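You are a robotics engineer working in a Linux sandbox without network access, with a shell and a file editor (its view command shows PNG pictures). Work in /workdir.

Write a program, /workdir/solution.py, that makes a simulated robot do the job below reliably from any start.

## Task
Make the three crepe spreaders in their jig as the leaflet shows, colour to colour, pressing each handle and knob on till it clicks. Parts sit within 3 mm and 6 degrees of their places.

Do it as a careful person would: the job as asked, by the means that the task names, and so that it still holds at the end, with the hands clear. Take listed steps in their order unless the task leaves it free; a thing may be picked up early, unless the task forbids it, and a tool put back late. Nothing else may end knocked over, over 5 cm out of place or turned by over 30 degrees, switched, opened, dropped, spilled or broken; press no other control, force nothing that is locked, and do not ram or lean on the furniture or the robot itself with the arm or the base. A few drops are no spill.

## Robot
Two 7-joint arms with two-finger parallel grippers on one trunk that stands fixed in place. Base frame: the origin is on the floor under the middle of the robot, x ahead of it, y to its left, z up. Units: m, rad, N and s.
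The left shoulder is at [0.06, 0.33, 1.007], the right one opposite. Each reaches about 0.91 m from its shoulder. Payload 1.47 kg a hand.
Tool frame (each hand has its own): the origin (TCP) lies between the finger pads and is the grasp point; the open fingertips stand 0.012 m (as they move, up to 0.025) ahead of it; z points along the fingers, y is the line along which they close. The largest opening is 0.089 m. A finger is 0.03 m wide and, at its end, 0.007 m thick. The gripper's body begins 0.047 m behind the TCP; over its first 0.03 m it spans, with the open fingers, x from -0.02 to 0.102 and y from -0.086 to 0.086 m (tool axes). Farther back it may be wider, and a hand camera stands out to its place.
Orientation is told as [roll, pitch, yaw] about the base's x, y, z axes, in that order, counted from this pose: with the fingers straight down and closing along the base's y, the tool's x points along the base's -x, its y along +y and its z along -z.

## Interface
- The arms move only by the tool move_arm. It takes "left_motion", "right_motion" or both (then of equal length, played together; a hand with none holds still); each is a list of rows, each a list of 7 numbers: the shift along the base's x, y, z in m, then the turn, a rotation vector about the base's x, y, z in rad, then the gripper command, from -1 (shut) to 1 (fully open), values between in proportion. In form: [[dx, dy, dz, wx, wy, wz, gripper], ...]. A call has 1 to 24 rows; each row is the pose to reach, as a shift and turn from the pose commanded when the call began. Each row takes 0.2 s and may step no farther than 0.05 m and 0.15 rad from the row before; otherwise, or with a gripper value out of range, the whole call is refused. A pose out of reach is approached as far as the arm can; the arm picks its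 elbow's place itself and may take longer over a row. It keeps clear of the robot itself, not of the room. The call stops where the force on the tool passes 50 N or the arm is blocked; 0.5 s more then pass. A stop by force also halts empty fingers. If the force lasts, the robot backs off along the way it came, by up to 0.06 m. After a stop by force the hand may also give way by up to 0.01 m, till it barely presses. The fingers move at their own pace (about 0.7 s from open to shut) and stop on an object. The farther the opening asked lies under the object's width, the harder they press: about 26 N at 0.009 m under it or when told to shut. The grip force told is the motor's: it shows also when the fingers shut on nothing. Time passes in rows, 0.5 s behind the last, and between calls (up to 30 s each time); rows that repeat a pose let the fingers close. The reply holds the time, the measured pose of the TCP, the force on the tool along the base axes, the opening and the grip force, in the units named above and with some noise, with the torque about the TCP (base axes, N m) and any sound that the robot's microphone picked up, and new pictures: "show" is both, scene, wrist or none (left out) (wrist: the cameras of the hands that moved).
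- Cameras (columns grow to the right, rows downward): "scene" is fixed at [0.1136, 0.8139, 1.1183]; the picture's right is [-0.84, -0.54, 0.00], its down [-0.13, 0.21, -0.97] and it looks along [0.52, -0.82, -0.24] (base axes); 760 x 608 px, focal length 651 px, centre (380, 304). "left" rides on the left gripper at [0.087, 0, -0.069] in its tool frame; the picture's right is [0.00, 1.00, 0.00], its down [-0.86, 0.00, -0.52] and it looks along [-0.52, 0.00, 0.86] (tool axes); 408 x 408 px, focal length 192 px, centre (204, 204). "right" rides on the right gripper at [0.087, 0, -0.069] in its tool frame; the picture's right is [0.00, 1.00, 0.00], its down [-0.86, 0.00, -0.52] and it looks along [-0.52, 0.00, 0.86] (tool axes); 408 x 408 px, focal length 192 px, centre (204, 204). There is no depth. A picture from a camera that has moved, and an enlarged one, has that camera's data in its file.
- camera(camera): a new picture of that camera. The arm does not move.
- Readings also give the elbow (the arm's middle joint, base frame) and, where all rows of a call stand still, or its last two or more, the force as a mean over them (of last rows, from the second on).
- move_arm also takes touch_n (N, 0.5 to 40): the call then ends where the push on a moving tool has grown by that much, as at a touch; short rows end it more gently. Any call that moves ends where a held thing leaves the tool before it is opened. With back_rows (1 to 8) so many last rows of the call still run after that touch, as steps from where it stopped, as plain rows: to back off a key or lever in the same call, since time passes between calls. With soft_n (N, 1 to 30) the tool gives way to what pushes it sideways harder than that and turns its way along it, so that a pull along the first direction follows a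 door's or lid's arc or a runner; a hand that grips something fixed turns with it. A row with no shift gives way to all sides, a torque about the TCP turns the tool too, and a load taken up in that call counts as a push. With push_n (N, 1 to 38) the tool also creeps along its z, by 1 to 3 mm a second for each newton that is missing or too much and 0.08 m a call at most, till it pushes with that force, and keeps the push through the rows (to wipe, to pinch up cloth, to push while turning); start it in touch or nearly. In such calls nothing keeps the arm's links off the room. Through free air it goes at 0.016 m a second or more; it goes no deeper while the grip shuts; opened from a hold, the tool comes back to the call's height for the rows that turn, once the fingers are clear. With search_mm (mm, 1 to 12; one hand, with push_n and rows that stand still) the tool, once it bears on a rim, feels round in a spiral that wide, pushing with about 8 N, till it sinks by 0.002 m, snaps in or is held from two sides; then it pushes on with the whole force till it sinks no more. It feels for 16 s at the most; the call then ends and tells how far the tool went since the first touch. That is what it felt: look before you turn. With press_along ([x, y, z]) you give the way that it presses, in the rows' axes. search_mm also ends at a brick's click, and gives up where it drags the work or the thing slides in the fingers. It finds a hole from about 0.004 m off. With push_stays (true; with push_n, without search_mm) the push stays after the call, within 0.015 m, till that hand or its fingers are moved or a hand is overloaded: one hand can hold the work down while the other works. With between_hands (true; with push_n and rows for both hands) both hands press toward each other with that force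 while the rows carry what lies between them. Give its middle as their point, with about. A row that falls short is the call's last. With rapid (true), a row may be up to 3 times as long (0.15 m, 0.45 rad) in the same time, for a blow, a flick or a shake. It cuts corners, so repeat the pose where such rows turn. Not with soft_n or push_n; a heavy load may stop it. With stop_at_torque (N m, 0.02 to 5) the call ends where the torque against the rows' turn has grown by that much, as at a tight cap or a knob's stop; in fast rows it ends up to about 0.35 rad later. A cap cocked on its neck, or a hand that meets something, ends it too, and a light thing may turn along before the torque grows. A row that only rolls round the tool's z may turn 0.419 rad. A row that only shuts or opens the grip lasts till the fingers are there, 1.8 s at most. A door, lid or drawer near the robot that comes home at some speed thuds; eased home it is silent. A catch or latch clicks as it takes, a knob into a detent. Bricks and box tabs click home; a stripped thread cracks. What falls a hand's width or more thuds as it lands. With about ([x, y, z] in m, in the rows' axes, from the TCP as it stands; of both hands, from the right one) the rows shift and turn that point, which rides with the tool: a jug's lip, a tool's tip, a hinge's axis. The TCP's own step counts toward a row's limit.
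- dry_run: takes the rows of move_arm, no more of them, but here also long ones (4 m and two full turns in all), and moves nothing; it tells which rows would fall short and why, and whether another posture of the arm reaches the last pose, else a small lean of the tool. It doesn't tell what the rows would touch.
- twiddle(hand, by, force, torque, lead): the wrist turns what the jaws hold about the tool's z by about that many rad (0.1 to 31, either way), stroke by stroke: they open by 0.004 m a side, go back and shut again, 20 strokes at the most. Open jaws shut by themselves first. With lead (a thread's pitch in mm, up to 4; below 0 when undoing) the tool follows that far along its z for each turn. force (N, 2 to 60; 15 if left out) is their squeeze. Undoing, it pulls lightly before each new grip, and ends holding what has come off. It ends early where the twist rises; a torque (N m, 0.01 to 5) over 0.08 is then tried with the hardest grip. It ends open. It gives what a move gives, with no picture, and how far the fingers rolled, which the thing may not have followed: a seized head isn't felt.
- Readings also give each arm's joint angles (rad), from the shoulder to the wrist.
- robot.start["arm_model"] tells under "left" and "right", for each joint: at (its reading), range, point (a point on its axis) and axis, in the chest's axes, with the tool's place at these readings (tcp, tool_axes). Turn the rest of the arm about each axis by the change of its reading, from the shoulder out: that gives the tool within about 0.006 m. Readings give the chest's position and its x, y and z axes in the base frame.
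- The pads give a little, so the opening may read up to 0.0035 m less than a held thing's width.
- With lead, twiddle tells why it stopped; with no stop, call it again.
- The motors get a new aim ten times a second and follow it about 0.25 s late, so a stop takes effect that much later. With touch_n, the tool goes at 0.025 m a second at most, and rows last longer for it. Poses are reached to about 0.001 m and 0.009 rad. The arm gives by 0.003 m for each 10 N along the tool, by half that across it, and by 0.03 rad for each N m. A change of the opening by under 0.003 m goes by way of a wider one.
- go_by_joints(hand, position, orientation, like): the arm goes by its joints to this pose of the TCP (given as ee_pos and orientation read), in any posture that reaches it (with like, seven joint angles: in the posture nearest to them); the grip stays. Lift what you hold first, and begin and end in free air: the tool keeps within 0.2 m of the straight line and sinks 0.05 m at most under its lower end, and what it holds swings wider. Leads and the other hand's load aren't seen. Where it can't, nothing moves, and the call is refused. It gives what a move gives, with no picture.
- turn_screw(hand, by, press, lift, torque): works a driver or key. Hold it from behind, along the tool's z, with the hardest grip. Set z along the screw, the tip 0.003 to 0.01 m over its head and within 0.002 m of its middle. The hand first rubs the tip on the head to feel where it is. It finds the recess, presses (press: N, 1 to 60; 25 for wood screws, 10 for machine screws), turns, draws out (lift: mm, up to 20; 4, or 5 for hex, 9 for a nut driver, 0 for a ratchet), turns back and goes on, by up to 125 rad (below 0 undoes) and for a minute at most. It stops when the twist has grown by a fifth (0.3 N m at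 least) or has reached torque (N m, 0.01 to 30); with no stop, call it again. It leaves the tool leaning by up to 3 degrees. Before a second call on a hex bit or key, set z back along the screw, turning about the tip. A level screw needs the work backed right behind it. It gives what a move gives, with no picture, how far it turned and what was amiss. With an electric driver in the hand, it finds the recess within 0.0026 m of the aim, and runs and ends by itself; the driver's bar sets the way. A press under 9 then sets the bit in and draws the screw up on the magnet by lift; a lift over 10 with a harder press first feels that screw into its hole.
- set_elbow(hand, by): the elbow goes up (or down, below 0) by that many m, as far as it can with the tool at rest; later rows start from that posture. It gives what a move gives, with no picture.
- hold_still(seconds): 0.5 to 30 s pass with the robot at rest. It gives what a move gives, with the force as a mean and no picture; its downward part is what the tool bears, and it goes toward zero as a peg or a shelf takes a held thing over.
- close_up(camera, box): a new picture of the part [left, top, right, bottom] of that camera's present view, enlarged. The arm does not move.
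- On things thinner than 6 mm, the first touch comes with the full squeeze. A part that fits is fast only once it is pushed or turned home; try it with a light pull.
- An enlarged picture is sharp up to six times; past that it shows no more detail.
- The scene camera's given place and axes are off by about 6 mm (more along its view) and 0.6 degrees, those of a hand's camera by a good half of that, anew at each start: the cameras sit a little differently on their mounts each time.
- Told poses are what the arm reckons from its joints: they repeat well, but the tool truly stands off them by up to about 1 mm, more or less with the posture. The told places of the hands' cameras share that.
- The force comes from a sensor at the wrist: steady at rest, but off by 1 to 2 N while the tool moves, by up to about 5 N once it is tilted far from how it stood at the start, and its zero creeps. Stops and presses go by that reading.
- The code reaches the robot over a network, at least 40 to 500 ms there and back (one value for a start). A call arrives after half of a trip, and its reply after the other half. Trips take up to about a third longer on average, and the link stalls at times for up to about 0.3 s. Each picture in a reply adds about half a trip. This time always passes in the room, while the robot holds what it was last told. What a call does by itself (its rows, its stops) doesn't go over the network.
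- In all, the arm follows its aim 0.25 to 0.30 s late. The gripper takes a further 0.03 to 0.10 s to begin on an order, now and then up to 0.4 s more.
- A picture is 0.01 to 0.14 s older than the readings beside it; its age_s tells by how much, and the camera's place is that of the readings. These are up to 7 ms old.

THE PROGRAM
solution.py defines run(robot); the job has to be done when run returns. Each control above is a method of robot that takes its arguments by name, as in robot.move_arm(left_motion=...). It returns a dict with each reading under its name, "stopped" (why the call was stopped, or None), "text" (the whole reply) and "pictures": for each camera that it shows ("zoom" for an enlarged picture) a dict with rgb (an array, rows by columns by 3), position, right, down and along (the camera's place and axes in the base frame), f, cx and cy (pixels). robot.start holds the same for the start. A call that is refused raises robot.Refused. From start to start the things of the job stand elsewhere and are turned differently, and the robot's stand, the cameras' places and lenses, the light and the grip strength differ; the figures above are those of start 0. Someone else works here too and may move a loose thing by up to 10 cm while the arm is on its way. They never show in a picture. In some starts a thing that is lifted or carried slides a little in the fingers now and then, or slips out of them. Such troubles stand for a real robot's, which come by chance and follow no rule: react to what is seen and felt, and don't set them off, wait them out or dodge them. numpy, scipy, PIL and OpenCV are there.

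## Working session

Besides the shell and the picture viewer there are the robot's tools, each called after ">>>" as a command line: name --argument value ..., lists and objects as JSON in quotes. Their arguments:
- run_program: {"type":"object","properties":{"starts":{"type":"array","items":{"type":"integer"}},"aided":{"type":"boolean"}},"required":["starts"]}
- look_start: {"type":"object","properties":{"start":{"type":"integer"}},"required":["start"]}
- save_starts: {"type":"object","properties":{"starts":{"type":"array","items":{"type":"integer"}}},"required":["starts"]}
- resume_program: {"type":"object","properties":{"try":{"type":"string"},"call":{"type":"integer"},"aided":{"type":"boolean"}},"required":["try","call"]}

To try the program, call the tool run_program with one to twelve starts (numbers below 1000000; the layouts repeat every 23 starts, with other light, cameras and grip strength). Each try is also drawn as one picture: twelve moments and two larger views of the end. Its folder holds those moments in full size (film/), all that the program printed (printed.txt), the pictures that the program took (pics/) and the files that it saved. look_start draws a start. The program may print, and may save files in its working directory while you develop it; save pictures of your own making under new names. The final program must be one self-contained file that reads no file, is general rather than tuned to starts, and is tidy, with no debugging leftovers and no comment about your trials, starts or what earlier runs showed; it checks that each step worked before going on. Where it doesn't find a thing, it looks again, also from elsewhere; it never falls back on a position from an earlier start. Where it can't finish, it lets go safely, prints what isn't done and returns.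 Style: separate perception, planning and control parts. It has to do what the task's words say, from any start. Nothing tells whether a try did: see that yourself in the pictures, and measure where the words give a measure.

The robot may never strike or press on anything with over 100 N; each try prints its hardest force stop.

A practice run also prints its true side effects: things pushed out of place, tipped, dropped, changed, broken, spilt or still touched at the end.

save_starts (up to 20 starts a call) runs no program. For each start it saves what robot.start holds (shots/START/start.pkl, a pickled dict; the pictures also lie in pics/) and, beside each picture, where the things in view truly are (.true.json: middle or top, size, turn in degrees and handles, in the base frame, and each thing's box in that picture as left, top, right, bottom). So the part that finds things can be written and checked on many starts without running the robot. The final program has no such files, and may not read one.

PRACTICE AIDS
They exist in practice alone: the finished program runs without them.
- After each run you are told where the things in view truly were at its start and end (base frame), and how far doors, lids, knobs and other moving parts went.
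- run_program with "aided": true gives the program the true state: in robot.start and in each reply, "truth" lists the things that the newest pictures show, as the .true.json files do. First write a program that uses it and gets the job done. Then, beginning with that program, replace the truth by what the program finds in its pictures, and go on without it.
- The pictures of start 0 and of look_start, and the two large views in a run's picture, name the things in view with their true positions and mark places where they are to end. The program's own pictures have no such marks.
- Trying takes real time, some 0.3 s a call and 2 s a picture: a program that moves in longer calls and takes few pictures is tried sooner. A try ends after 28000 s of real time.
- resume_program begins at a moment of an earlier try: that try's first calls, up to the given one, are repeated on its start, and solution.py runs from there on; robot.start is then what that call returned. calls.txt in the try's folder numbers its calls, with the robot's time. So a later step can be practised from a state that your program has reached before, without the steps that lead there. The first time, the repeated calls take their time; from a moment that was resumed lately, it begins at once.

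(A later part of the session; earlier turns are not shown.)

```bash
cd /workdir && cat src/d_plan.py
```

```text
# ======================================================================================
# Planning
# ======================================================================================

Style = namedtuple('Style', 'grip opening cost')
Approach = namedtuple('Approach', 'entry joints path')
Pick = namedtuple('Pick', 'arm grip opening approach')
Place = namedtuple('Place', 'goal spin watch')

EASY_POSTURE = np.array([0, 0.7, 0, 2.0, 0, 0.0, 0])
OVERHEAD = 1.06
LOOK_LEVEL = TABLE + 0.035
WATCH_DISTANCE = 0.065
LIFT = 0.04
# How deep a part goes into its seat, and from where (above, before, aside) the seat may be looked at.
ENTRY = {'bar': CRADLE_TOP - BOARD, 'handle': TENON, 'knob': PEG}
SEAT_WATCH = {'bar': [(0.042, 0, 0)], 'handle': [(0.052, 0.025, 0)],
              'knob': [(0.028, 0.05, 0), (0.028, 0.04, 0.04), (0.028, 0.04, -0.04)]}


def attitude(heading, tilt):
    """A tool's rotation: the fingers lean from straight down toward a heading, the camera on top."""
    return turn(Z * heading) @ turn(-Y * tilt) @ np.diag([1.0, -1.0, -1.0])


def home_of(world, outward):
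    """Where a hand waits: high up, to its own side, and clear of the wall."""
    y = max(0.42 * outward, world.bench()[0][1] + 0.17)
    return pose((0.47, y, 1.08), attitude(0.2 * outward, 0.4))


def balls_at(frames, balls):
    """Balls that ride on each of many frames."""
    centres = np.einsum('nij,kj->nki', frames[:, :3, :3], balls[:, :3]) + frames[:, None, :3, 3]
    return np.concatenate([centres, np.broadcast_to(balls[:, 3:], centres.shape[:2] + (1,))], -1)


def unlikeness(tools, other):
    """How much each tool pose differs from another; a radian counts as much as 0.15 m."""
    return (np.linalg.norm(turn_vector(tools[:, :3, :3] @ other[:3, :3].T), axis=1)
            + np.linalg.norm(tools[:, :3, 3] - other[:3, 3], axis=1) / 0.15)


def straight(start, goal, step=0.025, long_way=False):
    """Poses along a line, after the start; the turn is split into one about the vertical and a lean."""
    quaternion = Rotation.from_matrix(goal[:3, :3] @ start[:3, :3].T).as_quat()
    twist = wrap(2 * np.arctan2(quaternion[2], quaternion[3]))
    lean = turn_vector(turn(-Z * twist) @ goal[:3, :3] @ start[:3, :3].T)
    if long_way:
        twist -= np.copysign(2 * np.pi, twist)
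    shift = goal[:3, 3] - start[:3, 3]
    count = int(max(np.linalg.norm(shift) / step, np.hypot(twist, np.linalg.norm(lean)) / (4 * step))) + 1
    return [pose(start[:3, 3] + share * shift, turn(Z * share * twist) @ turn(share * lean) @ start[:3, :3])
            for share in np.arange(1, count + 1) / count]


def detours(start, goal):
    """Paths between two poses, the short and low ones first."""
    low, high = sorted((start[2, 3], goal[2, 3]))
    lines = [([], [])]
    for height, front in product((low, high, high + 0.03, high + 0.08, high + 0.15, high + 0.24), (9, 0.53, 0.44)):
        sides = []
        for end in (start, goal):
            raised = shifted(end, Z * max(height - end[2, 3], 0))
            drawn = shifted(raised, X * min(front - end[0, 3], 0))
            sides.append([raised, drawn, shifted(drawn, Z * (height - drawn[2, 3]))])
        if height < 1.2 and (front > 1 or max(start[0, 3], goal[0, 3]) > front):
            lines.append((sides[0], sides[1][::-1]))

    def effort(line):
        points = np.array([corner[:3, 3] for corner in (start, *line[0], *line[1], goal)])
        return np.linalg.norm(np.diff(points, axis=0), axis=1) @ (points[1:, 2] + points[:-1, 2] - 2 * TABLE + 0.1)

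    far_round = angle_between(start[:3, 1], goal[:3, 1]) > 1.6
    for long_way, (out, back) in product((False, True)[:1 + far_round], sorted(lines, key=effort)):
        corners, path = [start, *out, *back, goal], []
        for k, (a, b) in enumerate(zip(corners, corners[1:])):
            if not np.allclose(a, b, atol=1e-4):
                path += straight(a, b, long_way=long_way and k == len(out)) + [b]
        yield np.array(path or [goal])


class Arm:
    """The joints of one arm, as the robot describes them, and the state they are in."""

    def __init__(self, start, side):
        model = start['arm_model'][side]
        chest = pose(start['chest position'], np.array(start['chest axes']).T)
        self.side, self.outward = side, 1 if side == 'left' else -1
        self.zero, self.limits = np.array(model['at']), np.array(model['range'])
        self.points = carry(chest, model['point'])
        self.axes = unit(np.array(model['axis']) @ chest[:3, :3].T)
        self.skews = np.cross(np.eye(3), self.axes[:, None])
        self.zero_tool = chest @ pose(model['tcp'], np.array(model['tool_axes']).T)
        self.tool, self.joints = self.zero_tool, self.zero
        self.home = self.home_joints = None
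        self.shunned = []

    def set_home(self, world):
        self.home = home_of(world, self.outward)
        self.home_joints = self.easiest(self.home[None])[0][0]

    def forward(self, joints):
        """Tool poses, and the points and directions of the joints' axes, for many postures."""
        angles = (joints - self.zero)[..., None, None]
        turns = np.eye(3) + np.sin(angles) * self.skews + (1 - np.cos(angles)) * (self.skews @ self.skews)
        frames = np.tile(np.eye(4), (len(joints), 7, 1, 1))
        frames[..., :3, :3] = turns
        frames[..., :3, 3] = self.points - np.einsum('nkij,kj->nki', turns, self.points)
        for k in range(1, 7):
            frames[:, k] = frames[:, k - 1] @ frames[:, k]
        points = np.einsum('nkij,kj->nki', frames[..., :3, :3], self.points) + frames[..., :3, 3]
        return frames[:, 6] @ self.zero_tool, points, np.einsum('nkij,kj->nki', frames[..., :3, :3], self.axes)

    def solve(self, tools, joints, steps, relax=0.0):
        """The postures nearest to the given ones that reach the tool poses, and which of them do.

        With relax, the spare freedom of the arm is used to bring its rolling joints toward zero.
        """
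        for _ in range(steps):
            now, points, axes = self.forward(joints)
            turns = turn_vector(tools[:, :3, :3] @ now[:, :3, :3].transpose(0, 2, 1))
            error = np.hstack([tools[:, :3, 3] - now[:, :3, 3], 0.3 * turns])
            reached = np.linalg.norm(error, axis=1) < 0.001
            if reached.all() and not relax:
                break
            columns = np.concatenate([np.cross(axes, now[:, None, :3, 3] - points), 0.3 * axes], -1)
            wish = -relax * joints * (0.3, 0, 1, 0, 0.6, 0, 0.4)
            square = columns.transpose(0, 2, 1) @ columns + 1e-4 * np.eye(6)
            rest = error - np.einsum('nk,nki->ni', wish, columns)
            step = wish + (columns @ np.linalg.solve(square, rest[..., None]))[..., 0]
            step /= np.maximum(np.abs(step).max(1, keepdims=True) / 0.3, 1)
            joints = np.clip(joints + step, *self.limits.T)
        return joints, reached

    def easiest(self, tools):
        """An easy posture for each tool pose, and which poses are in reach."""
        joints, _ = self.solve(tools, np.tile(EASY_POSTURE, (len(tools), 1)), 22, relax=0.4)
        return self.solve(tools, joints, 6)

    def slack(self, joints):
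        """How far each posture is from a joint's limit or a stretched elbow."""
        to_limits = np.minimum(joints - self.limits[:, 0], self.limits[:, 1] - joints)
        return np.minimum(to_limits.min(-1), joints[..., 3] - 0.55)

    def track(self, path, joints):
        """The postures that the arm takes along a path, or None if it can't follow."""
        postures, least = [], min(0.05, self.slack(joints) - 0.02)
        for tool in path:
            (joints,), (reached,) = self.solve(tool[None], joints[None], 6)
            if not reached or self.slack(joints) < least:
                return None
            postures.append(joints)
        return np.array(postures)

    def balls(self, joints):
        """Balls that fill the arm from the elbow to the wrist, with a margin, for many postures."""
        _, points, axes = self.forward(joints)
        elbow, wrist = points[:, 3], points[:, 4]
        bend = wrist + axes[:, 4] * np.sum((elbow - wrist) * axes[:, 4], 1, keepdims=True)
        corner = points[:, 6] + axes[:, 6] * np.sum((wrist - points[:, 6]) * axes[:, 6], 1, keepdims=True)
        balls = [(corner, 0.06), (wrist + 0.025 * axes[:, 5], 0.068), (wrist - 0.025 * axes[:, 5], 0.068),
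                 *((wrist + share * (bend - wrist), 0.08) for share in (0.2, 0.4, 0.6, 0.8)),
                 (bend, 0.07), (elbow, 0.095)]
        return np.stack([np.column_stack([centre, np.full(len(joints), radius)]) for centre, radius in balls], 1)


class Room:
    """Tells how much room an arm has, with its fingers at some opening and perhaps a part in them."""

    def __init__(self, world, arm, opening, without=(), part=None, hold=None):
        self.arm = arm
        # A held part may slide in the fingers, so it is given a wider berth where there is one.
        self.berths = (0.025,) if part is None else (0.042, 0.025)
        fingers, body = gripper_balls(opening)
        self.hand = np.vstack([fingers + (0, 0, 0, 0.001), body + (0, 0, 0, 0.005)])
        if part is not None:
            self.hand = np.vstack([self.hand, balls_at(hold[None], part.shape.balls)[0]])
        idle = -arm.outward
        other_arm = box((0, home_of(world, idle)[1, 3] - 0.1 * idle, 1.06), (0.55, 0.6 * idle, 1.6))
        self.things = Boxes(world.boxes(without) + world.walls() + [other_arm])
        self.trunk = Boxes([box((-0.3, -0.4, 0), (0.13, 0.4, 1.07))])

    def gaps(self, balls, trunk=True):
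        """For each set of balls, the least gap to the things and to the table."""
        centres, radii = balls[..., :3].reshape(-1, 3), balls[..., 3]
        away = np.concatenate([self.things.distance(centres[k:k + 5000]) for k in range(0, len(centres), 5000)])
        if trunk:
            away = np.minimum(away, self.trunk.distance(centres))
        return (away.reshape(radii.shape) - radii).min(1), (balls[..., 2] - radii).min(1) - TABLE

    def of_hand(self, tools):
        return np.minimum(*self.gaps(balls_at(np.asarray(tools), self.hand)))

    def of_arm(self, postures):
        balls = self.arm.balls(postures)
        return np.minimum.reduce([*self.gaps(balls[:, :3]), *self.gaps(balls[:, 3:], trunk=False)])

    def over_table(self, tools):
        """Which tool poses keep the hand off the table, with the fingers level or pointing down."""
        lowest = tools[:, 2, 3] + (tools[:, 2, :3] @ self.hand[:, :3].T - self.hand[:, 3]).min(1)
        return (tools[:, 2, 2] < 0.15) & (lowest > TABLE)

    def crowding(self, tools):
        """A cost for each tool pose that grows as the hand nears things; infinite where it touches."""
        cost, possible = np.full(len(tools), np.inf), np.flatnonzero(self.over_table(tools))
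        if len(possible):
            gap, height = self.gaps(balls_at(tools[possible], self.hand))
            tight = 1.5 * ramp(-gap, -0.012, 0) ** 2 + 1.5 * ramp(-np.minimum(gap, height), -0.002, 0)
            cost[possible] = np.where(gap > 0, tight, np.inf)
        return cost

    def strain(self, tools, cost):
        """Adds to finite costs how awkward each tool pose is for the arm."""
        cost, possible = cost.copy(), np.flatnonzero(np.isfinite(cost))
        if len(possible):
            joints, reached = self.arm.easiest(tools[possible])
            slack, room = self.arm.slack(joints), self.of_arm(joints)
            awkward = (2 * ramp(-slack, -0.5, 0) ** 2 + ramp(-room, -0.03, 0)
                       + 0.04 * np.square(joints[:, ::2]).sum(1))
            cost[possible] += np.where(reached & (slack > 0.08) & (room > 0), awkward, np.inf)
        for tool in self.arm.shunned:
            cost += 3 * ramp(-unlikeness(tools, tool), -0.9, 0)
        return cost

    def can_swing(self, start, end):
        """Whether the way is clear when all joints go evenly from one posture to another."""
        postures = np.linspace(start, end, 25)
        gaps = np.minimum(self.of_hand(self.arm.forward(postures)[0]) - 0.015, self.of_arm(postures))
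        return gaps.min() > min(0, gaps[0] - 0.003)

    def follow(self, path, joints, need=0.0):
        """The posture at the end of a path, or None if the path is blocked or out of reach."""
        if np.any(self.of_hand(path) < need):
            return None
        postures = self.arm.track(path, joints)
        if postures is None or self.of_arm(postures).min() < min(0, self.of_arm(joints[None])[0] - 0.003):
            return None
        return postures[-1]

    def routes(self, start, joints, goal):
        """Clear paths to a goal, each with the posture at its end."""
        first, last = self.of_hand([start, goal])
        for berth, path in product(self.berths, detours(start, goal)):
            from_start, from_goal = (np.linalg.norm(path[:, :2, 3] - end[:2, 3], axis=1) for end in (start, goal))
            need = np.minimum(np.minimum(first + 0.2 * from_start, last + 0.2 * from_goal), berth) - 0.004
            end = self.follow(path, joints, need)
            if end is not None:
                yield path, end

    def ways_up(self, start, joints):
        """Clear paths to above all things, where the arm may change its posture freely."""
        for near, far in ((0.42, 0.7), (0.5, 0.6), (0.5, 0.5)):
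            goal = start.copy()
            goal[0, 3], goal[2, 3] = np.clip(start[0, 3], near, far), max(start[2, 3], OVERHEAD)
            if self.arm.solve(goal[None], joints[None], 15)[1][0]:
                yield from islice(self.routes(start, joints, goal), 1)

    def swing_up(self, joints):
        """A posture above all things to which the arm can go by its joints, or None."""
        postures = np.array([joints + share * (self.arm.home_joints - joints) + np.eye(7)[1] * lift
                             for share, lift in product((0, 0.2, 0.4, 0.7, 1), np.arange(-0.9, 0.91, 0.15))])
        postures = postures[(self.arm.forward(postures)[0][:, 2, 3] > OVERHEAD) & (self.arm.slack(postures) > -0.1)]
        nearest_first = postures[np.argsort(np.linalg.norm(postures - joints, axis=1))]
        return next((posture for posture in nearest_first if self.can_swing(joints, posture)), None)

    def approach(self, goal, joints):
        """How to come down to a goal from above so as to be there in the given posture, or None."""
        for path, entry_joints in self.ways_up(goal, joints):
            if self.can_swing(self.arm.home_joints, entry_joints):
                return Approach(path[-1], entry_joints, np.array([*path[-2::-1], goal, goal]))
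        return None


# ---- Grasps --------------------------------------------------------------------------

def spins(part):
    """The turns that leave a part looking the same."""
    return headings(2 if part.kind == 'bar' else 24, np.eye(4))


def styles(part, any_way):
    """Ways to hold a part, the best first: the tool's pose in the part's frame, the opening before, and a cost.

    With any_way, also those that only serve to turn a fallen part over.
    """
    rolls = [np.eye(4)]
    if part.kind == 'bar':
        spots = [(part.middle + X * x, 25 * abs(x)) for x in (0, -0.02, 0.02)]
        tilts, best, depths = (0, 0.2, 0.35, 0.5, 0.65, 0.8, 0.95), 0.5, (0.007, 0.0045, 0.002, -0.001)
        rolls = part.rolls() if any_way else rolls
    elif part.kind == 'handle':
        spots = [(Z * (HANDLE_LENGTH[part.colour] / 2 + z), 20 * abs(z - 0.005)) for z in (0.005, -0.012, 0.025, 0.045)]
        tilts, best, depths = (1.0, 1.15, 1.3, 1.45, 1.57), 1.25, (0.017, 0.008, 0.0045, 0.0025)
        tilts = np.outer((-1, 1), np.linspace(0.7, 2.44, 7)).ravel() if any_way else tilts
    else:
        spots = [(part.middle, 0)]
        tilts, best, depths = (0.05, 0.25, 0.45, 0.65, 0.85, 1.05, 1.25, 1.4, 1.55), 0.75, (0.011, 0.009, 0.006, 0.003)
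        tilts = np.arange(-3.1, 3.2, 0.2) if any_way else tilts
        best = best if is_upright(part.pose) else 1.35
    found, frames = [], part.pose @ spins(part)
    squat = part.kind == 'bar' or (part.kind == 'knob' and is_upright(part.pose))
    for (spot, off_centre), tilt, roll, (rank, depth), (spare, tight) in product(
            spots, tilts, rolls, enumerate(depths), ((0.02, 0), (0.008, 1.2))):
        # A leaning hand holds a squat part with the lower half of its pads, to keep them off the table.
        raised = 0.008 * np.clip(2 * np.sin(tilt), -1, 1) * squat
        for lift in (0, -0.006, 0.006) if any_way and part.kind == 'knob' else (raised,):
            grip = roll @ pose(spot, attitude(0, tilt)) @ pose((lift, 0, depth - fingertip(part.width)))
            steepest = (frames @ grip)[:, 2, 2].min()
            awkward = 1 + steepest if any_way else abs(tilt - best)
            if steepest < 0.15:
                found.append(Style(grip, part.width + spare, off_centre + awkward + 0.35 * rank + tight))
    return sorted(found, key=lambda style: style.cost)


def ways_out(tool):
    """Directions in which an open hand can come to a part or leave it, the better ones first."""
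    back = -tool[:3, 2]
    if abs(tool[2, 1]) > 0.15:
        return (back,)
    return (Z, back) if back[2] > 0.6 else (back, unit(back + Z), Z)


def seat_watches(part, tool, goal):
    """From where a hand that holds a part may look at a goal, given the hand's pose when the part is there.

    Those come first whose camera is to one side of the bar, so that a handle stands out against the board.
    """
    ahead = unit(np.cross(Z, tool[:3, 1]))
    watches = [shifted(tool, Z * above - ahead * before + np.cross(Z, ahead) * aside)
               for above, before, aside in SEAT_WATCH[part.kind]]
    return sorted(watches, key=lambda watch: -min(abs(carry(watch, CAMERA_MOUNT)[1] - goal[1, 3]), 0.03))


class Planner:
    def __init__(self, world, arms):
        self.world, self.arms = world, arms

    def costs(self, arm, part, frames, choices):
        """For each style and each pose of a part: the cost of having the hand there, open and shut."""
        tools = np.array([frames @ style.grip for style in choices])
        shut = Room(self.world, arm, part.width, [part])
        cost = np.zeros(tools.shape[:2])
        for opening in {style.opening for style in choices}:
            rows = np.array([style.opening == opening for style in choices])
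            crowding = Room(self.world, arm, opening, [part]).crowding(tools[rows].reshape(-1, 4, 4))
            cost[rows] = crowding.reshape(-1, len(frames))
        tools = tools.reshape(-1, 4, 4)
        return shut.strain(tools, np.where(shut.over_table(tools), cost.ravel(), np.inf)).reshape(cost.shape)

    def pick(self, part, goals, any_way=False):
        """The best way to take a part so that it can be brought to one of the goals, or None."""
        turns, choices = spins(part), styles(part, any_way)
        frames = (np.array(goals)[:, None] @ turns).reshape(-1, 4, 4)
        for tier in [choices[:14]] + [choices[k:k + 56] for k in range(14, len(choices), 56)]:
            options = []
            for arm in self.arms if tier else ():
                taking = self.costs(arm, part, part.pose @ turns, tier)
                usable = np.flatnonzero(np.isfinite(taking).any(1))
                if len(usable):
                    leaving = self.costs(arm, part, frames, [tier[k] for k in usable]).min(1)
                    options += [(tier[k].cost + taking[k, s] + last, arm, tier[k], turns[s])
                                for k, last in zip(usable, leaving) for s in np.argsort(taking[k])[:4]]
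            options = sorted((option for option in options if np.isfinite(option[0])), key=lambda option: option[0])
            for _, arm, style, spin in options[:4] + options[4::5][:8]:
                pick = self.rehearse(arm, part, spin @ style.grip, style.opening, goals)
                if pick:
                    return pick
        return None

    def rehearse(self, arm, part, grip, opening, goals):
        """Goes through a whole transfer in thought; gives the pick if all of it works."""
        tool = part.pose @ grip
        joints, lifted = arm.easiest(tool[None])[0][0], shifted(tool, Z * LIFT)
        beside = Room(self.world, arm, opening, [part])
        lifted_joints = beside.follow(straight(tool, lifted, 0.01), joints)
        if lifted_joints is None or not self.place(arm, part, inverse(grip), goals, lifted, lifted_joints):
            return None
        for way in ways_out(tool):
            watch = shifted(tool, way * WATCH_DISTANCE)
            watch_joints = beside.follow(straight(tool, watch, 0.01), joints)
            if watch_joints is not None:
                approach = Room(self.world, arm, opening).approach(watch, watch_joints)
                if approach:
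                    return Pick(arm, grip, opening, approach)
        return None

    def place(self, arm, part, hold, goals, start, joints):
        """The best way to bring a held part to one of the goals and leave it there, or None."""
        options = list(product(goals, spins(part)))
        tools = np.array([goal @ spin @ inverse(hold) for goal, spin in options])
        released = Room(self.world, arm, part.width + 0.008, [part])
        loaded = Room(self.world, arm, part.width, [part], part, hold)
        swing = np.linalg.norm(turn_vector(tools[:, :3, :3] @ start[:3, :3].T), axis=1)
        travel = np.linalg.norm(tools[:, :3, 3] - start[:3, 3], axis=1)
        cost = released.strain(tools, released.crowding(tools) + 0.25 * swing + travel)
        for k in np.argsort(cost)[:min(4, np.isfinite(cost).sum())]:
            for watch in seat_watches(part, tools[k], options[k][0]):
                above = shifted(tools[k], Z * (watch[2, 3] - tools[k][2, 3]))
                for _, end in islice(loaded.routes(start, joints, watch), 1):
                    if released.follow(straight(watch, above) + straight(above, tools[k], 0.01), end) is not None:
                        return Place(*options[k], watch)
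        return None

    def viewpoints(self, arm, point, distance, shown):
        """Tool poses from which an arm's camera sees a point: easy and near ones, and unlike the views shown."""
        sight = unit(np.array([-0.38, 0, 0.925]))
        bearing = heading_of(point - arm.points[0])
        choices = list(product(np.arange(-1.8, 1.81, 0.3), (0.15, 0.4, 0.65, 0.9, 1.15), (0, 0.06, 0.12)))
        rotations = np.array([attitude(bearing + aside, tilt) for aside, tilt, _ in choices])
        farther = np.array(choices)[:, 2]
        eyes = point - (distance + farther)[:, None] * (rotations @ sight)
        tools = np.array([pose(eye - rotation @ CAMERA_MOUNT, rotation) for eye, rotation in zip(eyes, rotations)])
        room = Room(self.world, arm, FULL_OPENING)
        cost = np.where(room.of_hand(tools) > 0.025, 12 * farther, np.inf)
        for aside in 0.01 * spokes(4):
            cost += Boxes(self.world.boxes()).hide(point + aside, eyes)
        for view in shown:
            cost += 3 * ramp(-unlikeness(tools, view.tool), -1.8, 0) ** 2
        cost = room.strain(tools, cost)
        return [(cost[k], tools[k]) for k in np.argsort(cost)[:6] if np.isfinite(cost[k])]

    def free_spots(self, part, near):
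        """A few points of the table with room around them for a part, close to a point."""
        low, high = self.world.bench()
        spots = np.array([(x, y, TABLE) for x in np.arange(low[0] + 0.17, high[0] - 0.36, 0.03)
                          for y in np.arange(low[1] + 0.25, high[1] - 0.15, 0.03)])
        room = Boxes(self.world.boxes(without=[part])).distance(spots + 0.01 * Z) - part.shape.boxes[0][1].max()
        cost = np.linalg.norm(spots - near, axis=1) + 6 * np.maximum(0.07 - room, 0)
        chosen = []
        for _ in range(4):
            chosen.append(spots[cost.argmin()])
            cost[np.linalg.norm(spots - chosen[-1], axis=1) < 0.1] = np.inf
        return chosen

    def rests(self, part, at):
        """Lists of poses in which a part that is now at a pose can be left on the table.

        The handiest attitude comes first and the present one last. A bar that can't be laid the right
        way up is left on an edge, past its balance, so that it tips on by a quarter turn.
        """
        all_round, lying = np.arange(8) * np.pi / 4, (turn(Y * np.pi / 2), (-0.7, 0, 0.7), 0)
        attitudes = {
            'bar': [(np.eye(3), all_round[:4], 0), (turn(X * 0.66), all_round, 0.007), (turn(X * 2.16), all_round, 0.007)],
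            'handle': [lying],
            'knob': [(np.eye(3), [0], 0), lying] if is_upright(at) else [lying]}[part.kind]
        spots = self.free_spots(part, at[:3, 3])
        for rotation, angles, above in attitudes + [(at[:3, :3], all_round, 0)]:
            yield [pose(spot, turn(Z * angle)) @ part.lying(rotation, above) for spot in spots for angle in angles]

    def lookouts(self, near):
        """Points of the bench to look at for a lost thing, the likeliest first."""
        low, high = self.world.bench()
        points = [np.array([x, y, LOOK_LEVEL]) for x in np.linspace(low[0] + 0.16, high[0] - 0.2, 3)
                  for y in np.linspace(low[1] + 0.18, high[1] - 0.18, 4)]
        return [np.array([*near[:2], LOOK_LEVEL])] * 3 + sorted(points, key=lambda point: np.linalg.norm(point - near))
```

```bash
cd /workdir && cat src/e_hand.py src/z_dev.py
```

```text
# ======================================================================================
# Control: one hand
# ======================================================================================

FINGERS_DOWN = np.diag([-1.0, 1.0, -1.0])
TOUCH = 6


class Setback(Exception):
    """A step didn't work out."""


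class Lost(Setback):
    """A part is nowhere to be seen."""


class Jammed(Setback):
    """A part didn't go into its seat."""


class Hand(Arm):
    """An arm with its gripper and its camera."""

    def __init__(self, robot, side):
        super().__init__(robot.start, side)
        self.robot, self.lens = robot, Lens()
        self.asked = FULL_OPENING
        self.part = self.hold = None
        self.lag = np.zeros(3)
        self.clicked = False
        self.read(robot.start)

    def read(self, reply):
        angles = reply[f'{self.side}_orientation']
        self.tool = pose(reply[f'{self.side}_ee_pos'], Rotation.from_euler('xyz', angles).as_matrix() @ FINGERS_DOWN)
        self.joints = np.array(reply[f'{self.side}_joint angles'])
        self.opening = reply[f'{self.side}_width']
        self.force = np.array(reply[f'{self.side}_ft_force'])
        self.clicked |= bool(re.search('heard.*(snap|click)', reply['text']))
        return reply

    def rows(self, path):
        grip = float(np.clip(2 * self.asked / FULL_OPENING - 1, -1, 1))
        return {f'{self.side}_motion': [
            [*(tool[:3, 3] - self.tool[:3, 3]).tolist(), *turn_vector(tool[:3, :3] @ self.tool[:3, :3].T).tolist(), grip]
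            for tool in path]}

    def is_at(self, tool, distance=0.012):
        return (np.linalg.norm(tool[:3, 3] - self.tool[:3, 3]) < distance
                and np.linalg.norm(turn_vector(tool[:3, :3] @ self.tool[:3, :3].T)) < 0.04)

    def can_follow(self, path):
        return 'fall short' not in self.robot.dry_run(**self.rows(path[::-(len(path) // -23)][:23] + path[-1:]))['text']

    def follow(self, path, **options):
        """Moves through the poses; tells whether it came to the last one unstopped."""
        for first in range(0, len(path), 24):
            piece = path[first:first + 24]
            stopped = self.read(self.robot.move_arm(**self.rows(piece), **options))['stopped']
            self.lag = np.zeros(3) if stopped else self.tool[:3, 3] - piece[-1][:3, 3]
            if stopped or not self.is_at(piece[-1]):
                return False
        return True

    def feel_to(self, tool, force=TOUCH, step=0.005):
        """Moves slowly in a line, and stops at a touch."""
        return self.follow(straight(self.tool, tool, step), touch_n=force)

    def settle(self, tool):
        """Corrects what a move has left over."""
        for _ in range(2):
            if self.is_at(tool) and not self.is_at(tool, 0.0012):
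                self.follow([tool])

    def feel_round(self, force, millimetres):
        """Presses down, feeling round on a rim till the held part sinks in."""
        self.read(self.robot.move_arm(**self.rows([self.tool] * 3), push_n=force, search_mm=millimetres,
                                      press_along=[0, 0, -1]))

    def feel_down(self, depth, force, step):
        """Goes down till it meets the force, and takes back what went into pressing."""
        self.feel_to(shifted(self.tool, -Z * depth), force, step)
        if np.linalg.norm(self.lag) > 0.001:
            self.follow([shifted(self.tool, self.lag)])

    def swing(self, joints, tool=None, splits=2):
        """Goes by the joints to a posture in free air, in halves where the robot refuses the whole way."""
        tool = self.forward(joints[None])[0][0] if tool is None else tool
        angles = Rotation.from_matrix(tool[:3, :3] @ FINGERS_DOWN).as_euler('xyz')
        try:
            reply = self.read(self.robot.go_by_joints(hand=self.side, position=tool[:3, 3].tolist(),
                                                      orientation=angles.tolist(), like=joints.tolist()))
        except self.robot.Refused:
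            return (splits > 0 and self.swing((self.joints + joints) / 2, None, splits - 1)
                    and self.swing(joints, tool, splits - 1))
        return self.is_at(tool) and not reply['stopped']

    def set_opening(self, opening):
        self.asked = opening
        self.follow([self.tool] * 2)

    def check_load(self):
        """Notes where the held part is now, and makes sure that it is still between the fingers."""
        self.part.pose = self.tool @ self.hold
        if self.opening < 0.003:
            raise Setback('it slipped out')

    def above(self, tool):
        """How far the loaded hand stands above a pose."""
        self.check_load()
        return self.tool[2, 3] - tool[2, 3]

    def look(self):
        return self.view_in(self.read(self.robot.move_arm(**self.rows([self.tool]), show='wrist')))

    def view_in(self, reply):
        return View(reply['pictures'][self.side], self.lens, self.tool, self.opening)

    def zoom(self, view, point, radius):
        """An enlarged picture of a place in the present view."""
        pixel, depth = view.project(point)
        half = int(np.clip(radius * view.focal / depth, 34, 150))
        left, top = np.clip(pixel - half, 0, view.size - 2 * half).astype(int).tolist()
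        reply = self.robot.close_up(camera=self.side, box=[left, top, left + 2 * half, top + 2 * half])
        return View(reply['pictures']['zoom'], self.lens, self.tool, self.opening)




# ---- DEV ONLY ----
import pickle as _pickle, time as _time, traceback as _tb
np.set_printoptions(precision=4, suppress=True, linewidth=250)
_VIEWS = []; _STATE = {'truth': None, 't': 0, 'job': None, 't0': _time.time()}
_LOG = []; _print = print
def _log(*a): _LOG.append(f"[{_STATE['t']:6.1f}] " + ' '.join(map(str, a)))
def print(*a): _log('PRINT', *a); _print(f"[{_STATE['t']:.0f}]", *a)
def _fs(f): return 'None' if not f else f"p={f.pose[:3,3]} z={f.pose[:3,2].round(3)} yaw={np.degrees(heading_of(f.pose[:3,0])):.1f} sup={f.support:.2f} pnt={f.painted:.2f} n={f.count} e={f.error:.2f}"
def _true(th):
    n = {RED: 'short', GREEN: 'medium', BLUE: 'long'}
    if th.colour is None or not _STATE['truth']: return None
    name = f'{COLOURS[th.colour]} handle knob' if th.kind == 'knob' else f'{n[th.colour]} spreader {th.kind}'
    T = _STATE['truth']; T = T['things'] if isinstance(T, dict) and 'things' in T else T
    return next((t for t in T if t['name'] == name), None)
def _err(th, f):
    t = _true(th)
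    if not t: return ''
    return f" TRUE c={t['centre']} tilt={t.get('tilt')}" + (f" err={((carry(f.pose, th.middle) - t['centre']) * 1000).round(1)}" if f else '')
class _Spy:
    def __init__(s, robot): s._r = robot; s.start = robot.start; s.Refused = robot.Refused; s.n = 0
    def __getattr__(s, name):
        def call(**kw):
            try: r = getattr(s._r, name)(**kw)
            except s.Refused as e:
                _log('   REFUSED', name, e); raise
            s.n += 1
            _STATE['t'] = r.get('time', _STATE['t'])
            if r.get('pictures') and r.get('truth'): _STATE['truth'] = r['truth']
            side = kw.get('hand') or ('left' if 'left_motion' in kw else 'right')
            if name == 'dry_run':
                if 'fall short' in r['text']: _log('   DRY', r['text'][:300])
            elif name in ('move_arm', 'go_by_joints'):
                rows = kw.get(side + '_motion')
                opt = {k: v for k, v in kw.items() if k in ('touch_n', 'show', 'search_mm', 'push_n')}
                heard = [l for l in r['text'].split('\n') if 'heard' in l]
                _log(f"   #{s.n} {side[0]} {'J' if rows is None else len(rows)} {'' if rows is None else (np.array(rows[-1][:3]) * 1000).round(1)} {opt or ''} p={r[side + '_ee_pos']} w={r[side + '_width']} F={r[side + '_ft_force']}",
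                     *([f"q={np.round(r[side + '_joint angles'], 2)}"] if rows is None or len(rows) > 9 else []), *heard, ('STOP ' + r['stopped'][:110]) if r['stopped'] else '')
            return r
        return call
_View_init = View.__init__
def _vi(self, picture, lens, tool, opening):
    _View_init(self, picture, lens, tool, opening)
    job = _STATE['job']; self.index = len(_VIEWS)
    hand = next(h for h in job.hands if h.lens is lens); w = job.world
    _VIEWS.append(dict(picture=picture, side=hand.side, lens=lens.error.copy(), tool=tool, opening=opening, t=_STATE['t'], truth=_STATE['truth'],
                       poses={str(t): t.pose for t in (w.jig, w.leaflet, w.stand, *w.parts)}, part=str(hand.part), hold=hand.hold))
View.__init__ = _vi
def _wrap(name, thing_at=0, views_at=1):
    f = globals()[name]
    def g(*a, **k):
        t = _time.time(); r = f(*a, **k)
        th = a[2].base_of(a[0]) if name == 'find_base' else a[thing_at]
        _log(f" {name} {th} v{[v.index for v in a[views_at]]} {r if name == 'is_seated' else _fs(r) + _err(th, r)} ({_time.time() - t:.1f}s)")
        return r
    globals()[name] = g
for _n in ('find_upright', 'find_again', 'find_held', 'find_anyhow', 'find_base', 'find_bare_bar', 'is_seated'): _wrap(_n)
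_wrap('fit_turned_knob', 0, 2)
_fsi = fit_sightings
def fit_sightings(part, sightings, world):
    r = _fsi(part, sightings, world); _log(' fit_sightings', part, None if r is None else (carry(r, part.middle), r[:3, 2].round(3)), _err(part, None)); return r
_fl = find_leaflet
def find_leaflet(views):
    r = _fl(views); _log(' leaflet', None if r is None else (r[:3, 3], round(float(heading_of(r[:3, 0])), 3))); return r
_cal = calibrate
def calibrate(lens, views, jig, boxes):
    r = _cal(lens, views, jig, boxes); _log(' calibrate', [v.index for v in views], lens.error * 1000, r[:3, 3], round(float(heading_of(r[:3, 0])), 4)); return r
def _ht(T):
    f = np.cross(Z, T[:3, 1]); return np.round([heading_of(f), np.arctan2(T[:3, 2] @ unit(f), -T[2, 2])], 2)
_pick = Planner.pick
def _pk(self, part, *a, **k):
    t = _time.time(); p = _pick(self, part, *a, **k)
    _log(f'PICK {part}', p and (p.arm.side, _ht(part.pose @ p.grip), p.grip[:3, 3], round(p.opening, 3), p.approach.joints.round(2)), f'({_time.time() - t:.1f}s)'); return p
Planner.pick = _pk
def _trace(name):
    f = getattr(Job, name)
    def g(self, *a, **k):
        _log(name.upper(), *[str(x) for x in a if isinstance(x, Thing)]); r = f(self, *a, **k)
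        if isinstance(r, (bool, np.bool_)): _log(name.upper(), '->', r)
        return r
    setattr(Job, name, g)
for _n in ('fit_part', 'insert', 'lower', 'release', 'free_hands', 'find', 'bring', 'set_down', 'rearrange', 'missing', 'shove'):
    if hasattr(Job, _n): _trace(_n)
_Job_init = Job.__init__
def _ji(self, robot): _Job_init(self, robot); _STATE['job'] = self
Job.__init__ = _ji
_run = run
def run(robot):
    try: _run(_Spy(robot))
    except Exception: print(_tb.format_exc())
    finally:
        _pickle.dump(_VIEWS, open('views.pkl', 'wb')); _log('END real', round(_time.time() - _STATE['t0']), 'cpu', round(_time.process_time()), 'views', len(_VIEWS))
        open('log.txt', 'w').write('\n'.join(_LOG) + '\n')
```

```bash
cd /workdir && cat src/f_job.py
```

```text
# ======================================================================================
# Control: the job
# ======================================================================================

ATTEMPTS = 15
KNOB_ZOOM = 0.03
PRESSES = (14, 22, 30)
# Where a knob feels for its peg, one place after another: ahead and aside of the aim.
PROBES = 0.001 * np.array([(0, 0), (2, 0), (-2, 0), (0, 2), (0, -2), (3, 2.5), (-3, -2.5), (3, -2.5), (-3, 2.5)])


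class Job:
    def __init__(self, robot):
        self.robot, self.world = robot, World()
        self.hands = [Hand(robot, side) for side in ('left', 'right')]
        self.planner = Planner(self.world, self.hands)

    # ---- Getting about -----------------------------------------------------------------

    def room(self, hand):
        if hand.part is None:
            return Room(self.world, hand, hand.asked)
        return Room(self.world, hand, hand.opening, [hand.part], hand.part, hand.hold)

    def take_one_of(self, hand, routes):
        """Follows the first route that the robot finds in reach; tells whether it came to its end."""
        for path, _ in islice(routes, 4):
            if hand.can_follow(list(path)):
                return hand.follow(path)
        return False

    def travel(self, hand, goal):
        return self.take_one_of(hand, self.room(hand).routes(hand.tool, hand.joints, goal))

    def rise(self, hand):
        """Brings a hand above all things: along a line, by its joints, or else feeling its way."""
        for attempt in range(6):
            if hand.tool[2, 3] > OVERHEAD - 0.03:
                return
            room = self.room(hand)
            if attempt or not self.take_one_of(hand, room.ways_up(hand.tool, hand.joints)):
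                joints = room.swing_up(hand.joints)
                if joints is None or not hand.swing(joints):
                    hand.feel_to(shifted(hand.tool, 0.05 * Z - 0.01 * attempt * X), force=15)
        raise Setback(f'the {hand.side} hand has no way up')

    def go_home(self, hand):
        if hand.is_at(hand.home):
            return
        self.rise(hand)
        if not self.room(hand).can_swing(hand.joints, hand.home_joints):
            self.travel(hand, pose((0.5, hand.home[1, 3] - 0.1 * hand.outward, 1.12), hand.tool[:3, :3]))
        if not hand.swing(hand.home_joints, hand.home):
            raise Setback(f'the {hand.side} hand has no way home')

    def swing(self, hand, tool, joints):
        """Brings a hand to a pose above all things, in the given posture, with the other one out of its way."""
        for other in self.hands:
            if other is not hand:
                self.go_home(other)
        self.rise(hand)
        if not self.room(hand).can_swing(hand.joints, joints):
            self.go_home(hand)
        if not hand.swing(joints, tool):
            raise Setback('the arm could not take its posture')

    def come_down(self, hand, approach, opening):
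        try:
            self.swing(hand, approach.entry, approach.joints)
            hand.asked = opening
            if not hand.follow(approach.path):
                raise Setback('the way down was blocked')
        except Setback:
            hand.shunned.append(approach.path[-1])
            raise

    def face(self, point, distance, shown, hands=None):
        """Brings a camera to where it sees a point, unlike the views shown; gives its hand, or None."""
        options = [(cost + 0.4 * hand.is_at(hand.home), hand, tool) for hand in hands or self.hands
                   for cost, tool in self.planner.viewpoints(hand, point, distance, shown)]
        for _, hand, tool in sorted(options, key=lambda option: option[0]):
            approach = Room(self.world, hand, FULL_OPENING).approach(tool, hand.easiest(tool[None])[0][0])
            if approach:
                with suppress(Setback):
                    self.come_down(hand, approach, FULL_OPENING)
                    return hand
        return None

    # ---- Finding things ----------------------------------------------------------------

    def first_views(self):
        """Views that need no sideways move, for as long as the walls aren't known."""
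        for hand in self.hands:
            yield hand.view_in(self.robot.start)
        for hand in self.hands:
            yield hand.look()
        for lean, hand in product((-0.3 * Y, 0.3 * Y, 0.3 * X), self.hands):
            level = hand.tool
            hand.follow(straight(level, pose(level[:3, 3], turn(-lean * hand.outward) @ level[:3, :3])))
            yield hand.look()
            hand.follow(straight(hand.tool, level))

    def find_jig(self):
        jig = self.world.jig
        for view in self.first_views():
            found = find_upright(jig, [view], self.world)
            if found and found.count > 70:
                jig.pose = found.pose
                return
        raise Setback("the jig wasn't found")

    def get_ready(self):
        """Finds the jig, brings the hands up, finds the other things and calibrates the cameras."""
        world = self.world
        self.find_jig()
        for hand in self.hands:
            hand.set_home(world)
            hand.follow(straight(hand.tool, shifted(hand.tool, Z * max(OVERHEAD + 0.03 - hand.tool[2, 3], 0.01))))
        for hand in self.hands:
            self.go_home(hand)
        views = self.overlook()
        for hand in self.hands[::-1]:
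            shown = []
            for _ in range(5):
                if self.face(world.jig.pose[:3, 3] + 0.03 * Z, 0.25, shown, [hand]):
                    shown.append(hand.look())
            own = [view for view in views if view.lens is hand.lens]
            world.jig.pose = calibrate(hand.lens, shown + own, world.jig, world.boxes(without=[world.jig]))
            views += shown
        self.survey(views)
        for part in world.parts:
            if part.pose is None:
                with suppress(Lost):
                    self.find(part)
        world.place_stand()

    def overlook(self):
        """Surveys the bench from above all things, till everything is found; gives the views."""
        world, views = self.world, []
        for aside, heading, tilt in ((0.28, -0.2, 0.8), (0.36, 0.15, 0.45), (0.12, 0.0, 0.6), (0.08, 0.3, 0.9)):
            for hand in self.hands:
                tool = pose((0.46, world.jig.pose[1, 3] + aside * hand.outward, OVERHEAD + 0.01),
                            attitude(heading * hand.outward, tilt))
                joints = hand.easiest(tool[None])[0][0]
                if self.room(hand).can_swing(hand.home_joints, joints):
                    with suppress(Setback):
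                        self.swing(hand, tool, joints)
                        views.append(hand.look())
            self.survey(views)
            if all(thing.pose is not None for thing in (world.leaflet, *world.parts)):
                break
        return views

    def survey(self, views):
        """Updates the loose things from wide views."""
        world = self.world
        found = find_leaflet(views)
        world.leaflet.pose = world.leaflet.pose if found is None else found
        for part in (*world.handles.values(), *world.bars.values(), *world.knobs.values()):
            found = part.pose is not None and find_again(part, views, world)
            found = found or find_upright(part, views, world)
            if found:
                part.pose = found.pose
            world.place_stand()

    def sight(self, part, point, distance, shown):
        """Looks for a part about a point from a new side; gives the sighting, or None."""
        hand = self.face(point, distance, shown)
        if hand is None:
            return None
        view = hand.look()
        shown.append(view)
        found = find_anyhow(part, [view], self.world)
        if part.kind == 'bar':
            found = found or find_bare_bar(part, [view], self.world, point)
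        if part.kind == 'knob' and found:
            view = hand.zoom(view, carry(found.pose, part.middle), KNOB_ZOOM)
            found = best_of([fit_turned_knob(part, found.pose, [view], self.world.boxes())])
        return found and Sighting(found.pose, view)

    def find(self, part):
        """Looks for a part, first where it was last seen and then all over the bench."""
        shown = []
        for point in self.planner.lookouts(part.last_seen):
            first = self.sight(part, point, 0.3, shown)
            for _ in range(3 if first else 0):
                second = self.sight(part, carry(first.pose, part.middle), 0.22, shown)
                part.pose = second and fit_sightings(part, [first, second], self.world)
                if part.pose is not None:
                    return
                first = second or first
        raise Lost("it wasn't found")

    def lose(self, part):
        part.last_seen, part.pose, part.fitted = carry(part.pose, part.middle), None, False

    def missing(self, parts):
        """Those of the parts that no look from several sides shows in their places."""
        shown = []
        for _ in range(4):
            hand = parts and self.face(carry(self.world.seat(parts[0]), parts[0].middle) + 0.02 * Z, 0.26, shown)
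            if hand:
                shown.append(hand.look())
                parts = [part for part in parts if not is_seated(part, shown[-1:], self.world)]
        return parts

    # ---- Handling a part ---------------------------------------------------------------

    def take(self, part, goals, any_way=False):
        """Grasps a part so that it can be brought to one of the goals; gives the hand, or None if no grasp does."""
        for _ in range(4):
            pick = self.planner.pick(part, goals, any_way)
            if pick is None:
                return None
            hand, expected = pick.arm, part.pose
            self.come_down(hand, pick.approach, pick.opening)
            views = [hand.look()]
            found = find_again(part, views, self.world)
            if not found and is_upright(expected):
                found = find_upright(part, views, self.world)
            if not found:
                hand.shunned.append(hand.tool)
                self.lose(part)
                raise Setback("it isn't seen where it was")
            part.pose = min(found.pose @ spins(part), key=lambda at: np.linalg.norm(at - expected))
            if part.apart(expected, part.pose) < 0.012:
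                self.grasp(hand, part, pick)
                return hand
        raise Setback('it kept moving')

    def grasp(self, hand, part, pick):
        """Goes the last stretch to a part, shuts the fingers on it and lifts it."""
        tool = part.pose @ pick.grip
        if not hand.feel_to(tool) and not hand.is_at(tool, 0.003):
            hand.shunned.append(tool)
            hand.feel_to(pick.approach.path[-1])
            self.lose(part)
            raise Setback('the fingers met something')
        hand.settle(tool)
        hand.set_opening(0)
        hand.part, hand.hold = part, inverse(hand.tool) @ part.pose
        if not -0.004 < hand.opening - part.width < 0.007:
            hand.shunned.append(tool)
            self.release(hand)
            self.lose(part)
            raise Setback('the fingers missed it')
        hand.follow(straight(hand.tool, shifted(hand.tool, Z * LIFT), 0.012))
        self.check_hold(hand)

    def check_hold(self, hand):
        """Measures how the part lies in the fingers; gives the wide picture."""
        part = hand.part
        hand.check_load()
        views = [hand.look()]
        hand.check_load()
        if part.kind == 'knob':
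            views.append(hand.zoom(views[0], carry(part.pose, part.middle), KNOB_ZOOM))
        found = find_held(part, views[-1:], hand.tool @ hand.hold, self.world.boxes(without=[part]))
        if not found:
            raise Setback("it isn't seen in the fingers")
        part.pose, hand.hold = found.pose, inverse(hand.tool) @ found.pose
        return views[0]

    def bring(self, hand):
        """Carries the held part to where it overlooks its seat; gives the place and the picture."""
        part = hand.part
        for _ in range(4):
            place = self.planner.place(hand, part, hand.hold, [self.world.seat(part)], hand.tool, hand.joints)
            if place is None:
                raise Setback("it can't be fitted as it is held")
            hold, arrived = hand.hold, self.travel(hand, place.watch)
            view = self.check_hold(hand)
            if not arrived:
                hand.shunned.append(place.watch)
            elif part.apart(hold, hand.hold) < 0.008:
                return place, view
        raise Setback("it couldn't be brought there")

    def check_base(self, hand, view):
        """Measures anew where the thing is that the held part goes on."""
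        part, views = hand.part, [view]
        if part.kind != 'bar':
            views.append(hand.zoom(view, self.world.seat(part)[:3, 3], 0.025))
        found = find_base(part, views, self.world)
        if found:
            self.world.base_of(part).pose = found.pose

    def insert(self, hand):
        """Brings the held part over its seat and puts it in."""
        part, world = hand.part, self.world
        for attempt in range(3):
            place, view = self.bring(hand)
            self.check_base(hand, view)

            def over(height, spin=place.spin):
                return shifted(world.seat(part) @ spin @ inverse(hand.hold), Z * height)

            hover, hold = ENTRY[part.kind] + 0.005, hand.hold
            arrived = hand.feel_to(over(hover))
            self.check_hold(hand)
            if arrived and part.apart(hold, hand.hold) < 0.004:
                hand.settle(over(hover))
                if self.lower(hand, over(0), attempt):
                    return
            hand.feel_to(shifted(hand.tool, Z * max(over(hover + 0.012)[2, 3] - hand.tool[2, 3], 0.01)), force=15)
            self.check_hold(hand)
        hand.shunned.append(place.watch)
        raise Jammed("it didn't go in")

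    def lower(self, hand, seated, attempt):
        """Lowers a bar into its cradles, or presses a handle or knob on; tells whether it is home."""
        part, hand.clicked = hand.part, False
        if part.kind == 'bar':
            hand.feel_down(hand.above(seated) + 0.004, force=5, step=0.0025)
            if hand.above(seated) > 0.003:
                hand.feel_round(9, 3)
            return hand.above(seated) < 0.003
        if part.kind == 'handle':
            hand.feel_round(14, 4 + attempt)
        else:
            self.feel_for_peg(hand, seated)
        for force in PRESSES:
            if not hand.clicked and -0.004 < hand.above(seated) < 0.0065:
                hand.feel_down(max(hand.above(seated), 0) + 0.002 + force / 2000, force, step=0.002)
        part.clicked = hand.clicked
        return part.clicked

    def feel_for_peg(self, hand, seated):
        """Sets the held knob down lightly at one place after another, till it slips over the peg."""
        ahead = unit(np.cross(Z, seated[:3, 1]))
        for k, (along, aside) in enumerate(PROBES):
            if k:
                clear = shifted(seated, Z * (PEG + 0.003) + ahead * along + np.cross(Z, ahead) * aside)
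                hand.follow([shifted(hand.tool, Z * (clear[2, 3] - hand.tool[2, 3]))] * 2 + [clear])
            hand.feel_down(hand.above(seated) - 0.001, force=5, step=0.0015)
            if hand.clicked or hand.above(seated) < 0.0065:
                return

    def release(self, hand):
        """Opens the fingers and draws the hand away from the part."""
        part = hand.part
        part.pose = hand.tool @ hand.hold
        hand.part = None
        for spare in (0.02, 0.008):
            opening = max(hand.opening, part.width) + spare
            room = Room(self.world, hand, opening, [part])
            if room.of_hand([hand.tool])[0] > 0:
                break
        hand.set_opening(opening)
        paths = [straight(hand.tool, shifted(hand.tool, way * WATCH_DISTANCE), 0.012) for way in ways_out(hand.tool)]
        least = min(room.of_hand([hand.tool])[0], 0) - 0.002
        hand.follow(next((path for path in paths if room.follow(path, hand.joints, least) is not None), paths[0]))

    def set_down(self, hand):
        """Leaves the held part on a free spot of the table, in the handiest attitude that its hold allows."""
        part = hand.part
        for goals in self.planner.rests(part, hand.tool @ hand.hold):
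            place = self.planner.place(hand, part, hand.hold, goals, hand.tool, hand.joints)
            if place and self.travel(hand, place.watch):
                resting = place.goal @ place.spin @ inverse(hand.hold)
                hand.feel_to(shifted(resting, Z * 0.012))
                hand.feel_down(hand.above(resting) + 0.003, force=4, step=0.002)
                break
            hand.check_load()
        else:
            hand.feel_down(hand.tool[2, 3] - TABLE, force=4, step=0.005)
        self.release(hand)
        self.lose(part)

    def rearrange(self, part):
        """Moves a part that can't go to its seat from where it lies, turning it over as far as one grasp can."""
        for goals in self.planner.rests(part, part.pose):
            hand = self.take(part, goals, any_way=True)
            if hand:
                return self.set_down(hand)
        if part.kind == 'knob':
            # In a tight place a knob is taken as a ball, from whichever side has room.
            part.pose = part.turned(part.pose, np.eye(3))
            hand = self.take(part, next(self.planner.rests(part, part.pose)), any_way=True)
            if hand:
                return self.set_down(hand)
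        self.lose(part)
        raise Setback('no grasp was found')

    # ---- The steps ---------------------------------------------------------------------

    def fit_part(self, part):
        """Takes a part a step nearer to being fitted: all the way, unless it has to be turned over first."""
        world = self.world
        if part.pose is None:
            self.find(part)
        if part.kind != 'bar' or part.apart(part.pose, world.seat(part)) > 0.003:
            hand = self.take(part, [world.seat(part)])
            if hand is None:
                return self.rearrange(part)
            self.insert(hand)
            self.release(hand)
            if not part.clicked and not is_seated(part, [hand.look()], world) and self.missing([part]):
                self.lose(part)
                raise Setback("it isn't seen in its place")
        part.pose, part.fitted = world.seat(part), True

    def free_hands(self):
        """Puts down what a hand still holds after a setback, and notes what has slipped out as lost."""
        for hand in self.hands:
            part = hand.part
            if part is not None:
                try:
                    hand.check_load()
                    self.set_down(hand)
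                except Setback:
                    self.release(hand)
                    self.lose(part)

    def assemble(self):
        """Fits the parts step by step as the leaflet shows; a step is begun only when the one before is whole."""
        world = self.world
        tries = dict.fromkeys(world.parts, 0)
        while True:
            waiting = [part for part in world.parts if not part.fitted]
            ready = [part for part in waiting if part.kind == waiting[0].kind and tries[part] < ATTEMPTS]
            if not ready:
                return
            part = min(ready, key=lambda part: tries[part] // 5)
            tries[part] += 1
            try:
                self.fit_part(part)
            except Setback as setback:
                print(f'{part}: {setback}')
                tries[part] += ATTEMPTS // 3 * isinstance(setback, Lost)
                self.free_hands()
                if isinstance(setback, Jammed) and part.kind == 'handle' and self.missing([world.base_of(part)]):
                    self.lose(world.base_of(part))

    def run(self):
        """Does the job; gives the parts that aren't seen fitted at the end."""
        parts = self.world.parts
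        try:
            self.get_ready()
            self.assemble()
            # A knob hides its handle, and can't be in its place without it.
            for part in self.missing([part for part in parts[::-1] if part.fitted and part.kind != 'handle']):
                part.fitted = False
            for hand in self.hands:
                self.go_home(hand)
        except Setback as setback:
            print(setback)
        return [part for part in parts if not part.fitted]


def run(robot):
    undone = Job(robot).run()
    print('Not done: ' + ', '.join(map(str, undone)) if undone else 'All three spreaders are made.')
```

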